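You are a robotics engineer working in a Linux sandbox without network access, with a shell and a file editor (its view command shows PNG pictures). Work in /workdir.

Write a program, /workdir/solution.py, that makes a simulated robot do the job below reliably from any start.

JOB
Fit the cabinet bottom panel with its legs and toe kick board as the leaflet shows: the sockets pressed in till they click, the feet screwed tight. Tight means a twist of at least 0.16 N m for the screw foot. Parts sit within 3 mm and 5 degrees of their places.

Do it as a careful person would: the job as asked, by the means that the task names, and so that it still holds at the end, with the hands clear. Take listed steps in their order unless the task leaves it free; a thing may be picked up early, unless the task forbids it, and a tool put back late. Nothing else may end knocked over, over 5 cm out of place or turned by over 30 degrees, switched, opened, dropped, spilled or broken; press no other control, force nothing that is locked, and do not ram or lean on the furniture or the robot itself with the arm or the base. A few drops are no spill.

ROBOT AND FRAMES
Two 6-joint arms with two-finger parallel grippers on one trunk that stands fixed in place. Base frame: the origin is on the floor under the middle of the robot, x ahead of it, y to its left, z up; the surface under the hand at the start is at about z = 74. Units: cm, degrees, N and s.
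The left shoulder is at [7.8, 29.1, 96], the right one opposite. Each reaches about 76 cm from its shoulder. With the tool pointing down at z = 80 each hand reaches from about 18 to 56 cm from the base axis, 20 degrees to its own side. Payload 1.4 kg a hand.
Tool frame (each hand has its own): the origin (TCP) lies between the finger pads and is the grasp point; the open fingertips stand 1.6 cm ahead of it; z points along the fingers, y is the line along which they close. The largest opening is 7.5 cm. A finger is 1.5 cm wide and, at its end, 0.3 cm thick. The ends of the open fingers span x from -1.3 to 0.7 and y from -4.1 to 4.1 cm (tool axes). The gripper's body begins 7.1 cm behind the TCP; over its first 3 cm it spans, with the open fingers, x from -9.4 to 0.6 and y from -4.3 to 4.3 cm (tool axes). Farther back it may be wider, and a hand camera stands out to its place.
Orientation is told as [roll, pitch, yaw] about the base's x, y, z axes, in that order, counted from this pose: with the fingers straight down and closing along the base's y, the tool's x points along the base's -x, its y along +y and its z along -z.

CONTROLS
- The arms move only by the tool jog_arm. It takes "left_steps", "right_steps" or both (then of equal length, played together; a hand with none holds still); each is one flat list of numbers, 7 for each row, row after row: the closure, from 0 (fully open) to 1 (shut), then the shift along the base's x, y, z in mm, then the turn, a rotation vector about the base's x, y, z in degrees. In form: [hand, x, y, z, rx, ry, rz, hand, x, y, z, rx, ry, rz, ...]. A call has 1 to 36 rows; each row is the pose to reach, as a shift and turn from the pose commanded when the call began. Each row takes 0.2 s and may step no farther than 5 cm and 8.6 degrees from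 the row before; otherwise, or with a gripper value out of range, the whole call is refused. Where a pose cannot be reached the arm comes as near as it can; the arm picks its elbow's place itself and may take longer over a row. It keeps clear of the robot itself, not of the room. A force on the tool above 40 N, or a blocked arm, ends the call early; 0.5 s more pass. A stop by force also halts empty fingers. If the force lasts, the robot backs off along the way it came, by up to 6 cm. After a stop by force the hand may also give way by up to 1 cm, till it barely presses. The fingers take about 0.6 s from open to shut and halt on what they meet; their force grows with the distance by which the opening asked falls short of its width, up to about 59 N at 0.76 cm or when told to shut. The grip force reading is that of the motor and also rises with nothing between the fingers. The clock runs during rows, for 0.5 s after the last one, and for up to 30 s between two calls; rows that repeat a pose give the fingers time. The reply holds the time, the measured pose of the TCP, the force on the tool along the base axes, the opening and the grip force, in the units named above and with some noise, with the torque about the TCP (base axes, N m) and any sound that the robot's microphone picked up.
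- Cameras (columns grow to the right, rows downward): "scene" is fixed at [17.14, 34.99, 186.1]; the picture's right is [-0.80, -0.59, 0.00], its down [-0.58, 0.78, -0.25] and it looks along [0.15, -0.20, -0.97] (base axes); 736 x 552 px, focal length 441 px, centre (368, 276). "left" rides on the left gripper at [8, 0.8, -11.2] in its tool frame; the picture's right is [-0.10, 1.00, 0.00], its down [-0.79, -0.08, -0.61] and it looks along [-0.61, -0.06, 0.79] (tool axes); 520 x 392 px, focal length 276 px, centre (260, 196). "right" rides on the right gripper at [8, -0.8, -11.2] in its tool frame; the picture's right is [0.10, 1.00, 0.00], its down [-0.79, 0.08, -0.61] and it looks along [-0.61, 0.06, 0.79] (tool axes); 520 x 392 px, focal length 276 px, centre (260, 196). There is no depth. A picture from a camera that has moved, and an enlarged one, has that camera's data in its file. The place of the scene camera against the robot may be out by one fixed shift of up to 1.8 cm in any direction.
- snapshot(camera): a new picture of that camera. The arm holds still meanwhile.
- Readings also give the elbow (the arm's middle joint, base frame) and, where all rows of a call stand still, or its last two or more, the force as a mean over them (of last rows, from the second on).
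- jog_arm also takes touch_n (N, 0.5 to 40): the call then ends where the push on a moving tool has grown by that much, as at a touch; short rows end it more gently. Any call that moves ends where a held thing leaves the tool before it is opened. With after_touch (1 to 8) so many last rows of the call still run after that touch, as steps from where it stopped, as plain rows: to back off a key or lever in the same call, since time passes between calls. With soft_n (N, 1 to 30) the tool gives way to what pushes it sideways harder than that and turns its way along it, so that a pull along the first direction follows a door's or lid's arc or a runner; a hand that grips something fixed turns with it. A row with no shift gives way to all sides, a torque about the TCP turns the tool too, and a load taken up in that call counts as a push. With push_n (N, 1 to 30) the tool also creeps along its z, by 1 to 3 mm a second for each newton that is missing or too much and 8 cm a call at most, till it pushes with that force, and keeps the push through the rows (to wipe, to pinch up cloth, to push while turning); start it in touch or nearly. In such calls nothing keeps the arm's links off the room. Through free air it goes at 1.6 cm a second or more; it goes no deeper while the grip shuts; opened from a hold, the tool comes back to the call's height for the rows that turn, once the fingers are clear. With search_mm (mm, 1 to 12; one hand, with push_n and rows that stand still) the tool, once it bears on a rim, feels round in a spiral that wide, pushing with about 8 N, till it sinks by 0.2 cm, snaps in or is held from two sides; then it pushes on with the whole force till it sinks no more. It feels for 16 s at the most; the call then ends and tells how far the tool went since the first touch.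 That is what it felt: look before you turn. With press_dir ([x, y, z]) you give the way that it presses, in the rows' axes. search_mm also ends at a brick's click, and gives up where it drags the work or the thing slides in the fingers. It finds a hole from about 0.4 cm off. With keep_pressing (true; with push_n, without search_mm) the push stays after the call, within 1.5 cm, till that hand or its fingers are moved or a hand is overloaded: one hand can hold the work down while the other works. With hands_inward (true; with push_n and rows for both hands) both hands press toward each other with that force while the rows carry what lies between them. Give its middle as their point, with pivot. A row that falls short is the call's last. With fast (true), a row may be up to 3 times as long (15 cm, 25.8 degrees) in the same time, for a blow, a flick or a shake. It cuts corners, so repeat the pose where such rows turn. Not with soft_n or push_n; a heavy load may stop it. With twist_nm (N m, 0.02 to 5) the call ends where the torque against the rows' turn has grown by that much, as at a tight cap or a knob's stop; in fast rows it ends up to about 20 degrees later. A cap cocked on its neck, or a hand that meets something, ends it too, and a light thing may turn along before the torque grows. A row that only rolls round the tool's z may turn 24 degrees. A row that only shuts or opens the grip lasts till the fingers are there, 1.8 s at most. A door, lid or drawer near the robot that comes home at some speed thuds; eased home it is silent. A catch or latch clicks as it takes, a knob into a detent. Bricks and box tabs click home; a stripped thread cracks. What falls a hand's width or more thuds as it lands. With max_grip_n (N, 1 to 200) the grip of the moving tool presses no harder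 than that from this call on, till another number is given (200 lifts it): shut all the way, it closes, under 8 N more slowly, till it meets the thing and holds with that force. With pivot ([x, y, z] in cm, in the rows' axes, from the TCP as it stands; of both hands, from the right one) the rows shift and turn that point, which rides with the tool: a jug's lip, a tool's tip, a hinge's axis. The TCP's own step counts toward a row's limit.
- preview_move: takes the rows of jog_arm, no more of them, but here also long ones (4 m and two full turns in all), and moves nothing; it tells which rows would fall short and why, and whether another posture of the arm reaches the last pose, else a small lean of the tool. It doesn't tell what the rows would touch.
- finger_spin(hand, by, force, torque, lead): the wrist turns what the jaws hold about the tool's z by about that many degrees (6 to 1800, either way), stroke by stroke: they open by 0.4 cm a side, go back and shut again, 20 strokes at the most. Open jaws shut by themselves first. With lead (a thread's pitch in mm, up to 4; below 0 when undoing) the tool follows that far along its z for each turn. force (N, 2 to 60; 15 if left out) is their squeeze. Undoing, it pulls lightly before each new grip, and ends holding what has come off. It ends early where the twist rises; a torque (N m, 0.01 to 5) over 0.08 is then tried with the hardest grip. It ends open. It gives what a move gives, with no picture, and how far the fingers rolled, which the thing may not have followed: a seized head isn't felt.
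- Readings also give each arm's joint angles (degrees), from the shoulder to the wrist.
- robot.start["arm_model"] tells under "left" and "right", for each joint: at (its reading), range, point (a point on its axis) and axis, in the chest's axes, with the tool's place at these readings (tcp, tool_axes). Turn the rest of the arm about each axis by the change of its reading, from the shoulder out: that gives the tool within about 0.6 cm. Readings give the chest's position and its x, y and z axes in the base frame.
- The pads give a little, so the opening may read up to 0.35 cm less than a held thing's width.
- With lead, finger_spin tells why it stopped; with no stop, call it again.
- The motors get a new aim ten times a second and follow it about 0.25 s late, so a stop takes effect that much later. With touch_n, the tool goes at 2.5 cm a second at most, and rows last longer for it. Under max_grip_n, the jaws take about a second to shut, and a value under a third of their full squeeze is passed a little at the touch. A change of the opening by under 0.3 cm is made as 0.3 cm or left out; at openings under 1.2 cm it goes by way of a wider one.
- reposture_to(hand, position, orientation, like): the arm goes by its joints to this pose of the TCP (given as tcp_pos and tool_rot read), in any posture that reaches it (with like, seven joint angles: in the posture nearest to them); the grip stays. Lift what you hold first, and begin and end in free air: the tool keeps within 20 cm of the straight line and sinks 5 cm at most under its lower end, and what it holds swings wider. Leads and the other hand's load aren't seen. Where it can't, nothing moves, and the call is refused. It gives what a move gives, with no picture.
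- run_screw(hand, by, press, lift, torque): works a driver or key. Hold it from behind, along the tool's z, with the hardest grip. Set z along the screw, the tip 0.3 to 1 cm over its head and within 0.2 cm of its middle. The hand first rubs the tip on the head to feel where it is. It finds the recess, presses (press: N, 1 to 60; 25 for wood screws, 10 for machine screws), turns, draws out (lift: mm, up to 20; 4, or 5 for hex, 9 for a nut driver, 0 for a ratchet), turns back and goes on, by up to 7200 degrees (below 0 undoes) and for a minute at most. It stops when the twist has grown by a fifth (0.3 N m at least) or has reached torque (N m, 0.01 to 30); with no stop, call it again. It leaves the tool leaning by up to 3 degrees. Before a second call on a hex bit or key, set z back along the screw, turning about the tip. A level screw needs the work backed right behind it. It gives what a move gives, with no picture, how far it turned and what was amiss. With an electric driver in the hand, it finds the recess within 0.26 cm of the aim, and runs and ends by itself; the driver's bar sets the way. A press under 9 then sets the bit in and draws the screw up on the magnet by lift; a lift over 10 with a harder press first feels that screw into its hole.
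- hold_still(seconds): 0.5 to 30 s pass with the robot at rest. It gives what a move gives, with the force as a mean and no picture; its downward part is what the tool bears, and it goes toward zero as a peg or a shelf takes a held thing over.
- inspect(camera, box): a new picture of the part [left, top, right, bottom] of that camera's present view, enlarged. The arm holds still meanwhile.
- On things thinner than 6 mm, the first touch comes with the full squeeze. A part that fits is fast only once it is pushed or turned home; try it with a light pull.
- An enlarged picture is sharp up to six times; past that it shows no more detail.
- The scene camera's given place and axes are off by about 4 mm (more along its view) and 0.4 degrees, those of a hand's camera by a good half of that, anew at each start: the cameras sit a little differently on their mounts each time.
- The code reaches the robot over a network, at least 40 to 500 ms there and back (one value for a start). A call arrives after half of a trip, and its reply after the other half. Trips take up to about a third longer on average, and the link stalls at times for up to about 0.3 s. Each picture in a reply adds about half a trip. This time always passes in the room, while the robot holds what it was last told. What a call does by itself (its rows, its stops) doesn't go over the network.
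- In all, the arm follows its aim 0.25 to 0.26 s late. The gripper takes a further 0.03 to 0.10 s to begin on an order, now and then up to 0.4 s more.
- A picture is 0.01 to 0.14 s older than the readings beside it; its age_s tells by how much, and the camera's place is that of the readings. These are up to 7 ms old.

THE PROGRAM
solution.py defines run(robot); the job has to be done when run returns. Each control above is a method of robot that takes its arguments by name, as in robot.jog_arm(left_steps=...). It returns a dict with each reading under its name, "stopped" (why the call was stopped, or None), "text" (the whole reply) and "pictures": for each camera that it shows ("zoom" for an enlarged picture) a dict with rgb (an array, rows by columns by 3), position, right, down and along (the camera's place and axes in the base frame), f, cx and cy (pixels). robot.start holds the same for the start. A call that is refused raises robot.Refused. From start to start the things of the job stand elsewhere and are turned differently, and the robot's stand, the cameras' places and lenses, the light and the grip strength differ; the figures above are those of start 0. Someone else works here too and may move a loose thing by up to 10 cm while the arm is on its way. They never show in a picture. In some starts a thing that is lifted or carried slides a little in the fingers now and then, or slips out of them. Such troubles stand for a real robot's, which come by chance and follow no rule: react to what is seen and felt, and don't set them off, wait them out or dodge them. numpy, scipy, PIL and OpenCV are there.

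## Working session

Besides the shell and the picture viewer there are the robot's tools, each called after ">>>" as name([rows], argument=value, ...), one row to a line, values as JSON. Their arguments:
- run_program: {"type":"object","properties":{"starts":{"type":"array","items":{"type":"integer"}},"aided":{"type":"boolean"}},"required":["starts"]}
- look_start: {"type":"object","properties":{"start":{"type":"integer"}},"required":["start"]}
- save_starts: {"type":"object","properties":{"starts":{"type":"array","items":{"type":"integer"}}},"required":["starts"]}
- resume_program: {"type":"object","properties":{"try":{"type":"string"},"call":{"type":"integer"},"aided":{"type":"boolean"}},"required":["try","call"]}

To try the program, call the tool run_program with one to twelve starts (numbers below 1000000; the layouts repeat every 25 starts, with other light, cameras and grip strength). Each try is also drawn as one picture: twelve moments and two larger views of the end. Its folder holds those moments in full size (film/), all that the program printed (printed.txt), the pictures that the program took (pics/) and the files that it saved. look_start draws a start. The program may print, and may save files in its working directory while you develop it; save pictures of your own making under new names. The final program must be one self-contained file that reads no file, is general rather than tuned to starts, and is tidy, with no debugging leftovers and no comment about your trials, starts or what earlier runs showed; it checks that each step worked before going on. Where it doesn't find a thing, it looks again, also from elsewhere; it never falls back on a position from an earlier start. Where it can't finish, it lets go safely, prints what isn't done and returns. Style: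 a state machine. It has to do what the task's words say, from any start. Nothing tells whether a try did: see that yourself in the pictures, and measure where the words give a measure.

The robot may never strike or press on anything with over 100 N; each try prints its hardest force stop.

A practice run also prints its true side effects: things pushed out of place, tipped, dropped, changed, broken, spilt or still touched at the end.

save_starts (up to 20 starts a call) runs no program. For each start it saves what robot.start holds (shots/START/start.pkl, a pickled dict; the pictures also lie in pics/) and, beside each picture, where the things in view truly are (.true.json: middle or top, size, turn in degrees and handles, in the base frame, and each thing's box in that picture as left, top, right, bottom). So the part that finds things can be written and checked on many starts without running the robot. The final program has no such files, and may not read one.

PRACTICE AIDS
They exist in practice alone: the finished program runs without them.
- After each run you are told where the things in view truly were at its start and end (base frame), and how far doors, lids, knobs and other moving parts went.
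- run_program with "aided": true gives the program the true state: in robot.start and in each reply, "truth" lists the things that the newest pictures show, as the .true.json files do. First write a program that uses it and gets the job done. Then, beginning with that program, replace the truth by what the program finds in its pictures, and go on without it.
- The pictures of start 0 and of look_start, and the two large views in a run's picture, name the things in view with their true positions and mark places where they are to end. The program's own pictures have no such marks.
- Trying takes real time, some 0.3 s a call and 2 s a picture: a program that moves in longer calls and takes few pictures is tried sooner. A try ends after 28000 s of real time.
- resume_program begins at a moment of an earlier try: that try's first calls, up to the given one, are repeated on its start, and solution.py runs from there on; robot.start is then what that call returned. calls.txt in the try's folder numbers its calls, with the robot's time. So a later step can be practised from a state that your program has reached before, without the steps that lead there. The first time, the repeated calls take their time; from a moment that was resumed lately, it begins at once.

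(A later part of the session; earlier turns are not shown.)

```bash
cd /workdir; for s in 0 1; do echo == $s; grep -v ' cal ' runs/015_start$s/out.txt | grep -v '^ \[' | grep -v errors| sed 's/\[0\.0[0-9] 0\.0.*\]$//; s/np.float64//g' | cut -c1-150; done
```

```text
== 0
[5 4] panel [39.78  8.87 75.8 ] -0.18543141939082058 [-0.17  0.2   0.83]
[33 75] pick socket left cost 0.22 [ 0.26  0.16  0.14  0.62  0.1  -0.1 ] 0.99 1.00 0.93
[35 80] pick socket left cost 0.23 [ 0.01  0.07  0.01  0.24 -0.12  0.47] 0.89 1.00 0.91
[36 83]  at [-0.01 -0.17  0.08  0.   -0.19  0.13]
[37 85]  width 3.8 [ 0.01 -0.17  0.06  0.02 -0.29  0.13]
[40 91]  inhand [-0.03  0.02 -0.16 -0.29 -0.25  0.17] 0.96 0.71 0.90 
[40 91]  panel [ 0.03 -0.02  0.13 -0.45  0.17 -0.02] 1.00 0.22 0.58 part off [-0.13 -0.01  2.34  0.22 -0.42 -0.04]
[41 93]  at [-0.08  0.04 -0.   -0.05 -0.24  0.05]
[42 93]  inhand [-0.05 -0.09  0.04  0.11 -0.24 -0.  ] 0.91 0.68 0.87 
[42 93]  panel [ 0.08  0.04  0.13 -0.44  0.19  0.17] 1.00 0.22 0.58 part off [-0.22 -0.04  1.37 -0.24 -0.09 -0.17]
[43 100]    seek (0, 0) r0.5 F3 w1.0 -> [-0.24 -0.19  0.83 -0.69  0.43 -0.26] F 2.6 [-1.6, 1.6, 1.8] 3.8 
[44 102]   push  0.53 11 -> [-0.24 -0.28  0.53 -0.36 -0.12 -0.26] F 10.8 [2.0, -2.9, 11.7] 3.8
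[45 102]  inhand [-0.01  0.05 -0.02 -0.19 -0.31  0.06] 0.87 0.69 0.87 
[45 102]    seen [-0.05 -0.12  0.41 -0.56 -0.19  0.13] ((0.9868421052631579), (0.22551928783382788), 0.5860714316368103)
[46 105]   push  0.53 18 -> [-0.32 -0.28  0.42 -0.3  -0.13 -0.46] F 18.1 [-1.2, 1.5, 16.8] 3.8
[47 106]    reply jog_arm {'heard': 'snap'}
[47 106]   push  0.42 25 -> [-0.48 -0.16  0.    0.06  0.34 -0.45] F 23.0 [1.3, 0.2, 23.5] 3.8
[48 108]   push unload 0.00 0 -> [-0.1  -0.03 -0.08  0.13  0.32 -0.08] F -0.0 [-3.8, 3.0, -1.3] 3.8
[53 119] truth [([60.9, 40.9, 75.8], 59.0, 0), ([35.2, -0.5, 76.6], 90.0, 0), ([60.1, 50.1, 75.8], -74.0, 0), ([50.0, 32.7, 76.6], -90.0, 0)]
[56 157] pick leg right cost 0.53 [-0.09  0.19 -0.32  0.02 -0.03 -0.6 ] 0.74 1.00 0.83
[57 171]  at [-0.08  0.09 -0.19 -0.05 -0.36 -0.03]
[58 172]  width 2.86 [-0.12  0.08 -0.26 -0.08 -0.05 -0.08]
[61 177]  inhand [ 0.05  0.12 -0.16  0.26  0.77 -0.68] 0.21 0.26 0.51 [0.11 0.06 0.15 0.56 0.9  1.73]
[61 177]  panel [-0.03 -0.   -0.01 -0.03 -0.03  0.06] 0.90 0.50 0.78 part off [-0.23  0.14  3.2  -0.61  0.66  0.78]
[61 177]  under [ 0.08  0.07 -0.04 -0.01 -0.22  0.18] 0.85 0.77 0.90
[62 179]  at [ 0.    0.03 -0.01 -0.1   0.21  0.12]
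[63 179]  inhand [ 0.35 -0.13 -0.19  0.12  0.69 -3.32] 0.08 0.28 0.43 [0.15 0.08 0.2  0.6  1.11 1.99]
[63 179]  panel [ 0.09 -0.14 -0.02  0.02 -0.06 -0.18] 0.88 0.50 0.78 part off [-0.43 -0.08  2.23 -0.93  0.67  3.63]
[63 179]  under [ 0.08  0.06 -0.04  0.19 -0.11  0.41] 0.88 0.71 0.88
[64 186]    seek (0, 0) r0.5 F3 w1.0 -> [-0.17 -0.09  1.13 -0.7   0.47  0.89] F 0.0 [2.4, 1.9, 0.5] 2.86 
[65 188]   push  0.83 3 -> [-0.21 -0.05  0.88 -0.54  0.31  0.9 ] F 0.3 [1.2, 1.5, 4.4] 2.86
[66 188]  inhand [-0.26  0.01 -0.05 -0.3  -1.37 -0.18] 0.00 0.24 0.00 [10. 10. 10. 10. 10. 10.]
[66 188]    seen [ 0.01  0.01  0.95  0.1  -0.88  1.12] ((0.8626373626373627), (0.48533333333333334), 0.7920312881469727)
[67 190]   push  0.38 3 -> [-0.18 -0.07  0.87 -0.32  0.03  0.82] F 2.9 [0.4, 0.9, 4.6] 2.86
[68 192]   push  0.37 6 -> [-0.21 -0.02  0.49 -0.12 -0.11  1.05] F 5.2 [-3.7, -4.0, 6.2] 2.86
[69 193]   push  0.00 10 -> [-0.11 -0.04  0.11  0.1  -0.29  1.2 ] F 9.8 [-0.8, -0.8, 9.8] 2.86
[70 195]   push unload 0.11 0 -> [-0.16 -0.1   0.06 -0.08  0.1   1.08] F 0.0 [0.6, -0.1, -1.4] 2.86
[74 203] truth [([61.2, -25.3, 75.5], -103.0, 90), ([44.9, -40.9, 77.8], -90.0, 0), ([35.2, -0.4, 80.6], 89.0, 0), ([58.3, -17.6, 77.8], -141.0, 0)]
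[76 209] pick clip left cost 3.61 [ 1.49 -0.42 -0.18  0.11  0.03 -0.84] 0.19 1.00 0.25
[78 212] pick clip left cost 3.62 [-0.03  0.06  0.11  0.12  0.05  0.37] 0.13 1.00 0.23
[79 215]  at [ 0.01  0.06  0.3   0.07 -0.3   0.22]
[80 216]  width 1.56 [-0.07  0.    0.21 -0.08 -0.   -0.07]
[83 221]  inhand [-0.01  0.18 -0.2   0.47  0.84  3.  ] 0.08 0.70 0.20 [0.1  0.1  0.25 2.49 2.26 1.92]
[83 221]  panel [-0.05 -0.06  0.09 -0.01  0.12 -0.1 ] 0.94 0.68 0.71 part off [-0.19  0.28  7.52 -0.99  0.79 -2.75]
[83 221]  under [0. 0. 0. 0. 0. 0.] 0.00 0.43 0.00
[84 223]  at [-0.07 -0.06 -0.07  0.01 -0.17 -0.37]
[85 223]  inhand [-0.14  0.42 -0.13  0.65 -1.81 -6.96] 0.12 0.67 0.19 [0.13 0.07 0.28 1.54 1.7  1.04]
[85 223]  panel [-0.08 -0.09  0.07 -0.03  0.13 -0.17] 0.95 0.67 0.77 part off [-0.09  0.41  6.59  0.14 -2.19  6.64]
[85 223]  under [ 0.    0.07  0.   -0.   -0.    0.05] 0.14 0.40 0.05
[86 230]    seek (0, 0) r0.5 F3 w1.0 -> [ 0.04  0.02  6.1  -0.51  0.2  -0.18] F 2.5 [-1.2, 2.2, 2.8] 1.57 
[87 232]   push  5.80 3 -> [ 0.12 -0.04  6.09 -0.41  0.01 -0.07] F 2.8 [-1.4, 1.5, 2.5] 1.57
[88 232]  inhand [ 0.07  0.07 -0.03  0.3   0.75 -0.88] 0.13 0.68 0.20 [0.11 0.06 0.28 1.3  1.59 0.81]
[88 232]    seen [-0.02 -0.04  6.07 -1.    0.63  0.79] ((0.936), (0.6443298969072165), 0.7793021202087402)
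[89 234]   push out 7.50 0 -> [-0.07  0.11  7.03  0.38  0.51 -0.14] F -1.1 [0.3, 0.5, -0.6] 1.57
[91 236]  inhand [ 0.11  0.05 -0.09  0.51  1.01 -0.65] 0.11 0.67 0.20 [0.11 0.05 0.25 1.43 1.72 1.  ]
[91 236]  panel [-0.03 -0.04  0.09  0.02  0.16 -0.05] 0.94 0.65 0.74 part off [-0.08  0.15  7.25 -0.62  0.77  0.61]
[91 236]  under [0. 0. 0. 0. 0. 0.] 0.00 0.42 0.00
[92 238]  at [-0.04  0.01  0.13  0.06 -0.25 -0.11]
[93 238]  inhand [ 0.03  0.03 -0.36  0.49 -2.48  0.17] 0.09 0.66 0.20 [0.11 0.05 0.23 1.41 1.16 0.92]
[93 238]  panel [-0.08 -0.09  0.1  -0.01  0.16 -0.18] 0.93 0.63 0.77 part off [-0.02  0.06  6.98  0.39 -2.75 -0.21]
[93 238]  under [0. 0. 0. 0. 0. 0.] 0.00 0.41 0.00
[94 244]    seek (0, 0) r0.5 F3 w1.0 -> [-0.   -0.17  6.56 -1.33 -0.17 -0.25] F 5.1 [-1.7, 1.6, 3.6] 1.56 
[95 246]   push  6.26 3 -> [-0.   -0.19  6.54 -0.85  0.12 -0.26] F 3.6 [-2.2, 1.2, 2.8] 1.56
[96 246]  inhand [ 0.02 -0.1  -0.02  0.46 -0.65  0.88] 0.13 0.67 0.22 
[96 246]    seen [ 0.01 -0.29  6.56 -1.19 -0.58 -1.08] ((0.9308943089430894), (0.634020618556701), 0.7806075811386108)
[97 249]   push out 7.50 0 -> [-0.13  0.18  7.09  0.38  0.43  0.06] F -0.1 [0.3, 0.0, 0.1] 1.56
[99 250]  inhand [ 0.   -0.09  0.    0.45 -0.72  1.  ] 0.13 0.67 0.21 
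[99 250]  panel [-0.04  0.01  0.1   0.06  0.24 -0.02] 0.92 0.65 0.77 part off [ 0.05 -0.14  7.31 -0.25 -0.78 -1.11]
[99 250]  under [0. 0. 0. 0. 0. 0.] 0.00 0.36 0.00
[100 252]  at [ 0.02 -0.    0.02  0.01 -0.27 -0.01]
[101 252]  inhand [ 0.06 -0.   -0.1   0.29  0.24 -0.  ] 0.13 0.67 0.21 
[101 252]  panel 
[101 252]  under [0. 0. 0. 0. 0. 0.] 0.00 0.32 0.00
[102 259]    seek (0.2, 0) r0.5 F3 w1.0 -> [ 0.01 -0.24  6.64 -1.35  0.45 -0.27] F 4.4 [-1.5, 1.3, 3.6] 1.56 
[103 261]   push  6.34 3 -> [-0.03 -0.25  6.64 -0.66  0.25 -0.3 ] F 3.2 [-0.7, 1.6, 3.5] 1.56
[104 261]  inhand [ 0.08  0.02 -0.17  0.12 -0.39 -0.32] 0.12 0.67 0.21 
[104 261]    seen [-0.03 -0.08  6.79 -0.66 -0.09  0.3 ] ((0.9333333333333333), (0.6201550387596899), 0.7785142064094543)
[105 263]   push out 7.50 0 -> [-0.02 -0.03  7.49  0.17  0.43 -0.19] F -0.5 [-1.3, 1.2, -0.5] 1.56
[107 265]  inhand [ 0.02  0.05  0.01 -0.27  0.41  0.32] 0.13 0.67 0.21 
[107 265]  panel [-0.08 -0.07  0.14  0.04  0.17 -0.18] 0.93 0.64 0.79 part off [-0.03  0.18  7.09  0.11  0.66 -0.23]
[107 265]  under [-0.01  0.02 -0.    0.02 -0.03  0.11] 0.20 0.40 0.02
[108 267]  at [-0.08 -0.07  0.12 -0.15  0.02 -0.25]
[109 267]  inhand [ 0.05 -0.02 -0.14  0.26 -0.47 -0.16] 0.13 0.67 0.22 
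[109 267]  panel [-0.12 -0.08  0.12  0.02  0.16 -0.21] 0.93 0.63 0.79 part off [-0.08 -0.1   6.78 -0.22 -0.5  -0.06]
[109 267]  under [0. 0. 0. 0. 0. 0.] 0.00 0.35 0.00
[110 274]    seek (0, -0.2) r0.5 F3 w1.0 -> [ 0.02 -0.26  6.75 -0.86 -0.07 -0.15] F 4.7 [-0.9, 1.3, 5.1] 1.56 
[111 275]   push  6.45 3 -> [ 0.02 -0.21  6.77 -0.57  0.03 -0.15] F 3.7 [-1.0, 1.5, 2.9] 1.56
[112 275]  inhand [ 0.03 -0.05 -0.16  0.48 -1.16  0.17] 0.12 0.67 0.22 
[112 275]    seen [-0.08 -0.26  6.93 -0.68 -1.17 -0.35] ((0.9246861924686193), (0.6175710594315246), 0.7843737006187439)
[113 278]   push out 7.50 0 -> [0.11 0.09 7.4  0.14 0.18 0.05] F -0.2 [5.7, -7.1, -0.1] 1.56
[115 279]  inhand [ 0.09 -0.06 -0.18  0.35 -1.42  1.22] 0.11 0.65 0.23 
[115 279]  panel [0.   0.06 0.14 0.01 0.2  0.05] 0.93 0.65 0.80 part off [-0.   -0.13  7.51  0.16 -1.4  -1.38]
[115 279]  under [0. 0. 0. 0. 0. 0.] 0.00 0.39 0.00
[116 281]  at [ 0.01 -0.03  0.41 -0.11 -0.48 -0.06]
[117 281]  inhand [ 0.02  0.08 -0.05  0.4   0.43 -1.07] 0.11 0.68 0.22 
[117 281]  panel [ 0.03  0.04  0.14 -0.02  0.17  0.08] 0.93 0.61 0.77 part off [-0.05  0.04  6.96 -0.5  -0.22  1.03]
[117 281]  under [ 0.03 -0.04  0.   -0.04  0.01 -0.01] 0.00 0.38 0.00
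[118 288]    seek (-0.2, 0) r0.5 F3 w1.0 -> [-0.12 -0.18  6.99 -1.15 -0.06 -0.05] F 5.0 [0.3, 0.5, 5.7] 1.56 
[119 290]   push  6.69 3 -> [-0.14 -0.12  7.   -0.41  0.1  -0.07] F 3.4 [-1.5, 2.4, 2.1] 1.56
[120 290]  inhand [ 0.07  0.01 -0.15  0.52 -0.41 -0.27] 0.10 0.68 0.22 
[120 290]    seen [-0.08 -0.01  7.14 -0.8  -0.41  0.55] ((0.9279661016949152), (0.6098191214470284), 0.8025739192962646)
[121 292]   push out 7.50 0 -> [-0.08  0.04  7.46  0.15  0.28  0.02] F -0.0 [-2.3, 1.5, -1.3] 1.56
[123 294]  inhand [-0.03  0.09  0.15 -0.1   1.29  0.09] 0.11 0.67 0.21 
[123 294]  panel [-0.12  0.02  0.16  0.04  0.26 -0.12] 0.94 0.64 0.77 part off [ 0.06  0.16  7.13 -0.25  0.91  0.  ]
[123 294]  under [ 0.   -0.02 -0.    0.   -0.02  0.04] 0.19 0.41 0.04
[124 296]  at [ 0.16 -0.04  0.31 -0.21  0.08  0.09]
[125 296]  inhand [-0.04 -0.09 -0.08  1.16 -3.88  1.38] 0.12 0.66 0.24 
[125 296]  panel [-0.09 -0.09  0.11 -0.    0.17 -0.22] 0.93 0.63 0.80 part off [ 0.21 -0.01  6.94 -0.07 -3.81 -1.36]
[125 296]  under [0. 0. 0. 0. 0. 0.] 0.00 0.39 0.00
[126 303]    seek (0, 0.2) r0.5 F3 w1.0 -> [ 0.12  0.06  6.99 -1.91 -0.37  0.18] F 6.9 [-2.1, 1.6, 6.1] 1.56 
[127 304]   push  6.69 3 -> [ 0.1   0.08  6.98 -0.79  0.11 -0.11] F 3.9 [-3.0, 2.3, 2.9] 1.56
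[128 304]  inhand [ 0.1   0.03  0.03 -0.24  3.27 -1.37] 0.10 0.68 0.23 
[128 304]    seen [-0.04  0.07  6.92 -1.55  3.22  1.5 ] ((0.927461139896373), (0.5761194029850746), 0.7812782526016235)
[129 307]   push out 7.50 0 -> [-0.07  0.06  7.14  0.05  0.3  -0.15] F -0.1 [-0.3, 0.1, -1.1] 1.56
[130 309]   push  4.00 2 -> [ 0.07 -0.56  6.96 -2.4  -0.18  0.13] F 9.4 [4.2, -3.5, 13.3] 1.56
[131 311]   push  2.00 2 -> [-0.02 -0.9   6.99 -3.39  0.07  0.2 ] F 16.7 [-0.7, 2.3, 17.7] 1.56
[132 313]   push  0.00 2 -> [-0.06 -1.24  7.03 -4.34  0.36  0.29] F 23.0 [0.2, 3.4, 21.9] 1.56
[133 314]   push  0.00 2 -> [-0.13 -1.4   7.07 -4.41  0.79  0.41] F 23.1 [0.6, 4.7, 22.1] 1.56
[134 316]   push unload 7.07 0 -> [-0.15 -0.06  7.02 -0.63  0.61  0.1 ] F -0.1 [0.3, -0.2, -0.3] 1.56
[138 325] truth [([25.0, 14.8, 74.8], 0.0, 0), ([23.3, -3.0, 74.8], 89.0, 180)]
[140 361] pick foot left cost 1.02 [ 0.21 -0.23 -0.01  0.75  0.57  3.62] 0.80 1.00 0.94
[142 377] pick foot left cost 1.02 [-0.17  0.02  0.18 -0.04 -0.7  -1.43] 0.75 1.00 0.92
[143 380]  at [-0.39  0.   -0.98 -0.46 -0.19 -0.05]
[144 382]  width 4.58 [-0.19 -0.14 -0.97 -0.82 -0.57 -0.25]
[147 386]  inhand [-0.27 -0.02  0.24 -1.63  1.41  5.74] 0.72 0.45 0.48 
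[147 386]  panel [-0.14 -0.13  0.05 -0.25 -0.06 -0.21] 0.98 0.29 0.77 part off [ 0.61 -0.02  1.87  2.21 -0.34 -4.95]
[147 386]  under [ 0.07  0.04 -0.01  0.27  0.09 -0.15] 0.54 0.86 0.58
[148 388]  at [ 0.5  -0.22 -0.56 -1.17 -2.35  0.08]
[149 388]  inhand [-0.06 -0.03  0.05  0.41  0.09  1.41] 0.79 0.50 0.72 
[149 388]  panel [-0.15 -0.16 -0.   -0.28 -0.03 -0.16] 0.93 0.31 0.74 part off [ 0.66 -0.25  1.87 -1.08 -2.41 -1.44]
[149 388]  under [0.13 0.03 0.02 0.88 0.25 0.27] 0.63 0.85 0.59
[150 394]    seek (0, 0) r0.5 F3 w1.0 -> [ 0.89 -0.82  1.91 -2.82 -3.24  0.03] F 4.8 [-0.7, -0.2, 9.0] 4.58 
[151 396]   push  1.61 3 -> [ 1.07 -0.93  1.9  -1.14 -1.86 -0.08] F 6.4 [-2.0, 3.2, 11.3] 4.58
[152 396]  inhand [ 0.05 -0.02 -0.04 -0.19  0.01 -0.54] 0.80 0.48 0.67 
[152 396]    seen [ 1.01 -0.97  1.85 -1.04 -1.82  0.54] ((0.9304347826086956), (0.30423280423280424), 0.7280445098876953)
[153 399]   push out 3.35 0 -> [ 0.47 -0.34  1.92 -1.17 -1.58  0.09] F -2.2 [0.8, -1.3, 1.1] 4.58
[155 400]  inhand [ 0.03 -0.03 -0.04  0.42 -0.3   1.13] 0.72 0.49 0.60 
[155 400]  panel [ 0.02  0.    0.04 -0.15 -0.05  0.06] 0.93 0.30 0.79 part off [-0.09  0.13  1.77 -0.36 -0.86 -1.28]
[155 400]  under [-0.    0.02 -0.04 -0.42 -0.36  0.6 ] 0.53 0.82 0.54
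[156 402]  at [-0.06  0.15 -0.84 -0.49 -0.88 -0.69]
[157 402]  inhand [-0.01  0.01  0.03 -0.03  0.31  0.56] 0.73 0.50 0.79 
[157 402]  panel [ 0.03  0.04  0.01 -0.16 -0.    0.08] 0.93 0.30 0.77 part off [-0.01  0.1   1.53 -0.33 -0.63 -1.26]
[157 402]  under [ 0.07  0.02 -0.   -0.35 -0.12 -0.07] 0.51 0.77 0.53
[158 409]    seek (0, 0) r0.5 F3 w1.0 -> [-0.08  0.03  1.56 -1.07 -0.97 -0.66] F 5.1 [-1.1, 0.9, 9.4] 4.58 
[159 411]   push  1.26 3 -> [-0.12 -0.01  1.55 -1.05 -0.95 -0.77] F 6.4 [-1.2, 2.4, 11.5] 4.58
[160 411]  inhand [ 0.02 -0.02 -0.06 -0.09  0.47 -0.72] 0.71 0.48 0.63 
[160 411]    seen [-0.    0.16  1.51 -1.12 -0.35  0.13] ((0.9272727272727272), (0.2917771883289125), 0.7827110886573792)
[161 413]   push  1.55 5 -> [-0.12 -0.05  1.58 -0.99 -1.31 -0.62] F 7.8 [-0.2, 1.0, 13.1] 4.58
[162 415]   push  1.58 8 -> [-0.08 -0.11  1.56 -0.75 -1.13 -0.79] F 9.9 [-0.4, 0.7, 17.2] 4.58
[163 417]    turn -> [ -0.01  -0.04   1.5   -0.07  -1.42 -24.98] F 5.7 [-1.2, 1.9, 11.5] 4.58 
[163 417]    tq [0.26, 0.13, 0.08] [47.76 27.58 98.17 35.53 97.9  31.07] [-0.21  2.07 -0.99  3.17 -0.64 -0.1 ]
[164 418]    turn -> [ -0.02  -0.14   1.51  -0.37  -1.44 -49.64] F 6.2 [1.2, -1.3, 12.6] 4.58 
[164 418]    tq [0.24, 0.19, 0.08] [46.39 28.08 97.45 35.21 89.7   6.32] [-0.19  2.21 -1.07  3.27  0.03 -0.53]
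[165 420]    turn -> [ -0.02  -0.22   1.45  -0.1   -1.36 -74.57] F 5.8 [-2.9, 1.9, 11.4] 4.58 
[165 420]    tq [0.13, 0.08, 0.06] [ 45.57  30.3   93.84  39.66  82.58 -18.64] [-0.13  2.12 -1.1   3.02  0.28 -0.55]
[166 422]    turn -> [ -0.16  -0.36   1.4   -0.    -1.06 -99.63] F 5.4 [-5.3, 4.4, 9.9] 4.58 
[166 422]    tq [-0.03, 0.06, 0.11] [ 45.39  33.74  88.04  47.94  77.41 -44.03] [-0.24  2.02 -0.88  2.25  0.52 -0.62]
[169 425] truth [([22.8, -8.8, 75.6], 156.0, 52), ([23.4, -17.0, 75.6], 172.0, 0), ([35.2, -0.5, 85.6], -63.0, 0), ([36.1, -20.2, 75.8], -90.0, 0)]
== 1
[5 4] panel [43.85  5.54 75.8 ] 0.11274540319251761 [-0.2  -0.06  0.55]
[33 68] pick socket left cost 0.22 [-0.15  0.37  0.04  0.59  0.11  0.46] 0.96 1.00 0.93
[35 74] pick socket left cost 0.23 [ 0.2  -0.16  0.04 -0.06 -0.17 -0.09] 0.95 1.00 0.88
[36 76]  at [ 0.06 -0.09  0.14  0.08 -0.35 -0.1 ]
[37 78]  width 3.8 [-0.   -0.1   0.1   0.04 -0.14 -0.1 ]
[40 83]  inhand [-0.11 -0.11 -0.02 -0.   -0.15 -0.26] 1.00 0.70 0.91 
[40 83]  panel [ 0.   -0.05  0.01  0.06 -0.01  0.06] 0.92 0.51 0.83 part off [-0.11 -0.06  2.35 -0.1   0.39 -0.16]
[41 85]  at [-0.08 -0.03  0.07 -0.35  0.1  -0.24]
[42 85]  inhand [ 0.03  0.06  0.01 -0.09  0.17  0.01] 0.81 0.69 0.77 
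[42 85]  panel [ 0.03 -0.    0.02  0.05  0.02  0.08] 0.94 0.47 0.84 part off [-0.15 -0.05  1.44 -0.31  0.26 -0.25]
[43 91]    seek (0, 0) r0.5 F3 w1.0 -> [-0.   -0.07  0.66 -0.6   0.07  0.11] F 2.6 [-2.4, 2.9, 1.4] 3.8 
[44 93]   push  0.36 11 -> [ 0.07 -0.13  0.45 -0.36  0.19  0.05] F 10.2 [-3.8, 4.0, 11.0] 3.8
[45 93]  inhand [ 0.08 -0.09 -0.06  0.15 -0.05  0.12] 0.79 0.73 0.80 
[45 93]    seen [ 0.07  0.01  0.44 -0.23  0.15  0.09] ((0.9226190476190477), (0.44919786096256686), 0.8173448443412781)
[46 95]   push  0.45 18 -> [ 0.03 -0.38  0.41 -0.43 -0.05 -0.  ] F 17.0 [1.6, -2.4, 17.5] 3.8
[47 97]    reply jog_arm {'heard': 'snap'}
[47 97]   push  0.41 25 -> [-0.   -0.38  0.01 -0.24  0.46  0.04] F 22.7 [-0.4, 1.9, 23.0] 3.8
[48 98]   push unload 0.00 0 -> [ 0.07  0.01 -0.07  0.14  0.15  0.14] F -0.5 [1.8, -1.7, -1.1] 3.8
[52 107] truth [([64.7, 37.1, 75.8], 55.0, 0), ([32.4, 34.4, 75.8], -25.0, 0), ([40.2, -5.5, 76.6], -90.0, 0), ([53.6, 26.0, 76.6], -91.0, 0)]
[55 145] pick leg right cost 0.53 [ 0.02  0.19 -0.04  0.39 -0.01  0.85] 0.90 1.00 0.86
[57 157] pick leg right cost 0.52 [ 0.01 -0.06  0.01  0.01 -0.11 -0.8 ] 0.82 1.00 0.86
[58 159]  at [-0.1   0.03  0.07 -0.02  0.14 -0.15]
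[59 161]  width 2.89 [-0.13  0.03  0.03 -0.12 -0.06 -0.17]
[62 166]  inhand [ 0.02  0.2  -0.14  0.15  0.15 -0.1 ] 0.35 0.28 0.56 
[62 166]  panel [-0.11  0.07 -0.01  0.    0.1   0.01] 0.92 0.49 0.85 part off [ 0.15  0.06  3.19 -0.06 -0.05 -0.18]
[62 166]  under [ 0.03  0.   -0.03  0.   -0.14 -0.02] 0.94 0.78 0.92
[63 168]  at [-0.07 -0.1  -0.08 -0.14  0.04  0.01]
[64 168]  inhand [ 0.01 -0.01  0.08 -0.1   0.43  0.32] 0.15 0.28 0.43 
[64 168]  panel [-0.08  0.04 -0.01 -0.01  0.07 -0.07] 0.91 0.45 0.82 part off [-0.1  -0.08  1.94  0.03  0.49 -0.21]
[64 168]  under [ 0.03 -0.   -0.02  0.02 -0.11  0.03] 0.98 0.72 0.89
[65 174]    seek (0, 0) r0.5 F3 w1.0 -> [ 0.03 -0.07  0.47 -0.88  0.17 -0.16] F -1.2 [2.1, 2.2, 0.1] 2.89 
[66 176]   push  0.60 3 -> [ 0.03 -0.08  0.02 -0.51 -0.17 -0.1 ] F -0.0 [0.1, 1.1, 0.9] 2.89
[67 176]  inhand [-0.03 -0.03  0.01  0.06  0.19 -0.31] 0.00 0.28 0.34 [0.14 0.02 0.17 0.36 0.93 6.97]
[67 176]    seen [-0.01 -0.02 -0.   -0.52  0.03  0.29] ((0.9130434782608695), (0.4270557029177719), 0.8280835747718811)
[68 178]   push  0.00 3 -> [ 0.05 -0.05  0.04 -0.38 -0.12 -0.08] F 1.7 [2.3, 2.9, 4.2] 2.89
[69 179]   push  0.00 6 -> [ 0.07 -0.02  0.09  0.05 -0.12  0.08] F 5.5 [0.7, 0.0, 6.8] 2.89
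[70 181]   push  0.00 10 -> [ 0.12  0.01  0.13 -0.01 -0.08  0.06] F 9.2 [0.6, 1.3, 12.6] 2.89
[71 182]   push unload 0.13 0 -> [-0.06  0.08  0.04  0.    0.19  0.09] F -0.0 [-0.8, -1.5, 0.7] 2.89
[75 190] truth [([40.2, -5.5, 80.6], 90.0, 0), ([66.7, -11.4, 77.8], -33.0, 0), ([68.7, -26.5, 77.8], 138.0, 0), ([64.3, -1.4, 77.8], 92.0, 0)]
[77 195] pick clip left cost 4.32 [-1.87 -1.36 -0.04  0.25  0.01  1.69] 0.62 1.00 0.47
[80 206] pick clip right cost 4.38 [ 0.04  0.01 -0.11 -0.15  0.13 -2.96] 0.54 1.00 0.52
[81 208]  at [-0.05 -0.03  0.22  0.03 -0.13  0.32]
[82 209]  width 3.84 [ 0.06  0.05  0.07  0.32 -0.02 -0.1 ]
[85 213]  inhand [-0.21 -0.04  0.38  0.65  0.65 -0.  ] 0.54 0.72 0.55 [0.18 0.08 0.08 0.66 0.56 1.27]
[85 213]  panel [ 0.04 -0.12 -0.02 -0.12 -0.   -0.24] 0.97 0.59 0.70 part off [ 0.36  0.17  7.21 -0.59  0.59 -0.38]
[85 213]  under [ 0.01  0.01 -0.01 -0.04 -0.02 -0.82] 0.58 0.80 0.60
[86 215]  at [-0.15 -0.08 -0.2  -0.19  0.18  0.12]
[87 215]  inhand [-0.15 -0.02  0.27  1.47 -0.82  3.29] 0.55 0.73 0.54 [0.17 0.08 0.07 0.62 0.56 1.08]
[87 215]  panel [-0.02 -0.02 -0.04 -0.1  -0.01 -0.12] 0.97 0.63 0.73 part off [ 0.17 -0.09  6.2   0.92 -0.17 -3.51]
[87 215]  under [ 0.02  0.02 -0.    0.01  0.04 -0.57] 0.50 0.67 0.55
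[88 221]    seek (0, 0) r0.5 F3 w1.0 -> [ 0.08 -0.11  5.72 -0.63 -0.2  -0.61] F 0.1 [1.3, 1.4, 0.8] 3.84 
[89 223]   push  5.42 3 -> [ 0.29  0.01  5.77  0.01 -0.53 -0.04] F 2.7 [-0.9, 0.2, 5.0] 3.84
[90 223]  inhand [-0.16  0.01  0.18  0.97 -0.98  1.09] 0.58 0.74 0.52 [0.14 0.07 0.06 0.64 0.48 1.02]
[90 223]    seen [ 0.42  0.13  5.64  0.38 -1.38 -1.47] ((0.9851851851851852), (0.6617647058823529), 0.7489084005355835)
[91 225]   push out 7.50 0 -> [-0.11 -0.22  7.14 -0.37  0.57 -0.23] F -0.4 [-0.9, 0.1, -3.0] 3.84
[93 226]  inhand [-0.18  0.03  0.23  0.9  -1.22  0.96] 0.58 0.73 0.55 [0.14 0.07 0.06 0.65 0.44 0.93]
[93 226]  panel [-0.04 -0.05 -0.02 -0.11  0.02 -0.13] 0.97 0.66 0.69 part off [ 0.21  0.07  7.12  0.26 -0.63 -1.4 ]
[93 226]  under [ 0.07  0.06 -0.02 -0.02 -0.02  1.68] 0.57 0.78 0.59
[94 228]  at [-0.04 -0.03 -0.04  0.17  0.02  0.27]
[95 228]  inhand [-0.14 -0.17  0.22  0.16 -0.81  1.32] 0.54 0.80 0.58 [0.1  0.06 0.05 0.54 0.37 0.78]
[95 228]  panel [ 0.   -0.08 -0.02 -0.09  0.03 -0.19] 0.98 0.71 0.71 part off [ 0.2  -0.01  6.38  1.11 -0.39 -0.83]
[95 228]  under [ 0.08  0.07 -0.01 -0.07  0.02  0.71] 0.49 0.68 0.56
[96 235]    seek (0, 0) r0.5 F3 w1.0 -> [-0.12 -0.2   5.58 -0.91  0.27 -0.12] F 0.1 [0.5, 1.3, 2.2] 3.84 
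[97 236]   push  5.28 3 -> [ 0.1   0.05  5.61  0.23 -0.24  0.04] F 1.8 [0.4, 0.2, 4.9] 3.84
[98 236]  inhand [-0.17  0.06  0.23 -1.03 -0.88  0.78] 0.54 0.80 0.55 
[98 236]    seen [ 0.22  0.22  5.44  1.81 -0.23  0.  ] ((0.9900332225913622), (0.7359413202933985), 0.6794397830963135)
[99 239]   push out 7.50 0 -> [-0.13 -0.09  7.14 -0.45  0.61  0.11] F -0.9 [0.5, 0.1, -1.0] 3.84
[101 240]  inhand [-0.21  0.09  0.27 -0.81 -0.82  2.01] 0.53 0.81 0.57 
[101 240]  panel [-0.01 -0.03 -0.02 -0.08  0.02 -0.12] 0.98 0.72 0.68 part off [ 0.17  0.13  7.07  1.73  0.8  -1.12]
[101 240]  under [ 0.07  0.05 -0.02 -0.09 -0.    1.3 ] 0.56 0.77 0.59
[102 242]  at [-0.07  0.03  0.02  0.09  0.16 -0.02]
[103 242]  inhand [-0.03 -0.    0.16 -0.52 -0.32  0.6 ] 0.54 0.81 0.58 
[103 242]  panel [-0.09  0.02 -0.02 -0.17 -0.03  0.02] 0.99 0.73 0.67 part off [ 0.1   0.04  6.4   1.    0.32 -0.34]
[103 242]  under [ 0.06  0.05 -0.01 -0.09  0.03  0.76] 0.50 0.67 0.55
[104 248]    seek (0.2, 0) r0.5 F3 w1.0 -> [-0.12 -0.36  5.43 -1.39  0.84 -0.27] F -0.1 [0.4, 1.1, 2.2] 3.84 
[105 250]   push  5.13 3 -> [-0.05 -0.17  5.46  0.07 -0.18  0.02] F 2.8 [0.8, 2.1, 4.9] 3.84
[106 250]  inhand [-0.06  0.01 -0.   -0.32 -0.13  0.15] 0.54 0.81 0.58 
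[106 250]    seen [-0.15 -0.06  5.42  0.36 -0.03  0.26] ((0.9870550161812298), (0.7555012224938875), 0.7083145380020142)
[107 252]   push  4.00 2 -> [ 0.3   0.16  5.59  0.84 -1.28 -0.  ] F 8.1 [-3.1, -3.6, 8.5] 3.84
[108 254]   push  2.00 2 -> [ 2.43  1.49  5.55  3.03 -5.32 -0.41] F 11.0 [-3.7, -3.2, 11.7] 3.84
[109 255]   push  0.00 2 -> [ 2.02  1.06  0.59 -0.75  0.31 -0.18] F 7.1 [-5.0, -4.3, 6.1] 3.8
[110 257]   push  0.00 2 -> [ 2.    1.01  0.32 -0.31 -0.1  -0.16] F 2.9 [0.1, 0.8, 4.5] 3.8
[111 259]   push unload 0.32 0 -> [ 0.82  0.62  0.39  1.32 -1.32 -0.32] F -3.0 [2.1, 0.7, -4.1] 3.8
[115 266] truth [([40.5, -5.6, 79.3], 99.0, 2), ([56.1, 44.5, 74.8], -174.0, 0)]
[118 304] pick foot right cost 1.02 [ 0.05 -0.05  0.18  0.04  0.2  -1.82] 0.74 1.00 0.93
[120 321] pick foot right cost 1.02 [-0.14  0.09  0.03  0.13 -0.09  2.27] 0.79 1.00 0.92
[121 323]  at [ 0.05 -0.01 -0.05 -0.03 -0.15 -0.24]
[122 325]  width 4.62 [ 0.08  0.05 -0.04  0.07 -0.18 -0.14]
[125 330]  inhand [-0.57 -0.05  0.55 -0.43 -2.08 -0.88] 0.84 0.53 0.87 
[125 330]  panel [-1.04 -0.54 -0.03 -0.09 -0.09 -1.52] 0.99 0.29 0.75 part off [ 1.51  0.54  2.89 -0.19 -1.93  2.82]
[125 330]  under [ 0.38  0.26  0.   -0.15 -0.01 -0.08] 0.11 0.93 0.62
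[126 332]  at [-0.09 -0.   -0.27 -0.22  0.58 -0.08]
[127 332]  inhand [ 0.15  0.06 -0.01 -0.24  0.13  0.73] 0.88 0.54 0.87 
[127 332]  panel [-1.08 -0.43 -0.05  0.03 -0.12 -1.26] 0.95 0.32 0.78 part off [-0.21 -0.03  2.07  0.08  0.63 -1.  ]
[127 332]  under [ 0.19  0.1  -0.   -0.5   0.07 -0.4 ] 0.49 0.72 0.62
[128 338]    seek (0, 0) r0.5 F3 w1.0 -> [ 0.32 -0.12  1.69 -0.71 -0.31 -0.06] F 0.4 [0.7, 2.0, 2.8] 4.62 
[129 340]   push  1.39 3 -> [ 0.38 -0.19  1.72 -0.5  -0.38 -0.  ] F 2.9 [-0.7, 0.1, 4.8] 4.62
[130 340]  inhand [-0.1  -0.05 -0.05  0.56 -0.04 -1.36] 0.79 0.54 0.91 
[130 340]    seen [ 0.42 -0.19  1.7  -1.3  -0.25  1.42] ((0.963302752293578), (0.2838541666666667), 0.7764168381690979)
[131 342]   push out 3.35 0 -> [-0.08 -0.21  2.88 -0.67  0.48  0.13] F -1.1 [0.2, -0.1, -0.6] 4.62
[133 343]  inhand [-0.21 -0.04  0.07 -0.08 -0.67 -0.18] 0.81 0.55 0.84 
[133 343]  panel [-1.07 -0.53 -0.03 -0.05  0.   -1.52] 0.98 0.31 0.78 part off [ 1.25  0.36  3.34 -0.17 -0.61  1.57]
[133 343]  under [ 0.21  0.02 -0.   -0.86  0.12 -1.56] 0.58 0.95 0.79
[134 345]  at [-0.11 -0.02 -0.3  -0.23  0.3   0.19]
[135 345]  inhand [ 0.11 -0.03 -0.06  0.21  0.67  0.01] 0.86 0.54 0.86 
[135 345]  panel [-1.1  -0.37 -0.05 -0.01 -0.1  -1.16] 0.93 0.32 0.77 part off [-0.22 -0.2   2.09 -0.31  1.1  -0.25]
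[135 345]  under [ 0.22  0.04 -0.   -0.65  0.05 -0.57] 0.51 0.73 0.65
[136 351]    seek (0, 0) r0.5 F3 w1.0 -> [ 0.12 -0.25  1.56 -0.87 -0.26  0.07] F 0.9 [1.1, -0.5, 2.7] 4.62 
[137 353]   push  1.26 3 -> [ 0.18 -0.29  1.56 -0.53 -0.39  0.16] F 2.7 [2.3, 1.9, 5.7] 4.62
[138 353]  inhand [-0.19 -0.01 -0.11  0.83 -2.63  0.62] 0.83 0.55 0.90 
[138 353]    seen [ 0.26 -0.18  1.65 -1.84 -2.76 -0.25] ((0.9285714285714286), (0.2924281984334204), 0.7859944701194763)
[139 355]   push  1.56 5 -> [ 0.21 -0.29  1.58 -0.33 -0.27  0.09] F 4.1 [-0.3, 0.3, 4.8] 4.62
[140 356]   push  1.58 8 -> [ 0.21 -0.41  1.64 -0.39 -0.13  0.05] F 7.2 [1.6, 2.9, 8.5] 4.62
[141 358]    turn -> [  0.25  -0.57   1.55  -0.4   -0.28 -24.46] F 2.9 [-3.0, -3.0, 1.9] 4.62 
[141 358]    tq [0.03, -0.02, 0.02] [ 36.23  34.05  84.25  60.37 104.96  75.1 ] [-0.02  1.13  0.48  0.04 -0.06  0.58]
[142 360]    turn -> [  0.37  -0.54   1.16  -0.13  -0.48 -49.47] F 1.9 [0.9, 1.2, 1.5] 4.62 
[142 360]    tq [0.01, -0.08, 0.07] [ 36.09  36.45  81.17  66.63 105.1  100.56] [-0.18  0.85  0.3   0.45 -0.04  0.42]
[143 361]    turn -> [  0.35  -0.63   1.19  -0.29   0.23 -65.55] F 4.4 [1.6, 3.0, 4.5] 4.62 
[143 361]    tq [-0.08, 0.02, 0.01] [ 35.61  38.2   78.44  71.65 103.34 117.27] [ 0.04  1.59 -0.07  1.05 -0.54  8.84]
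[146 364] truth [([28.7, -4.3, 75.6], 25.0, 0), ([39.3, -6.0, 85.7], 22.0, 1), ([41.1, -17.2, 75.8], -90.0, 0), ([41.1, -25.2, 75.8], -90.0, 0)]
```

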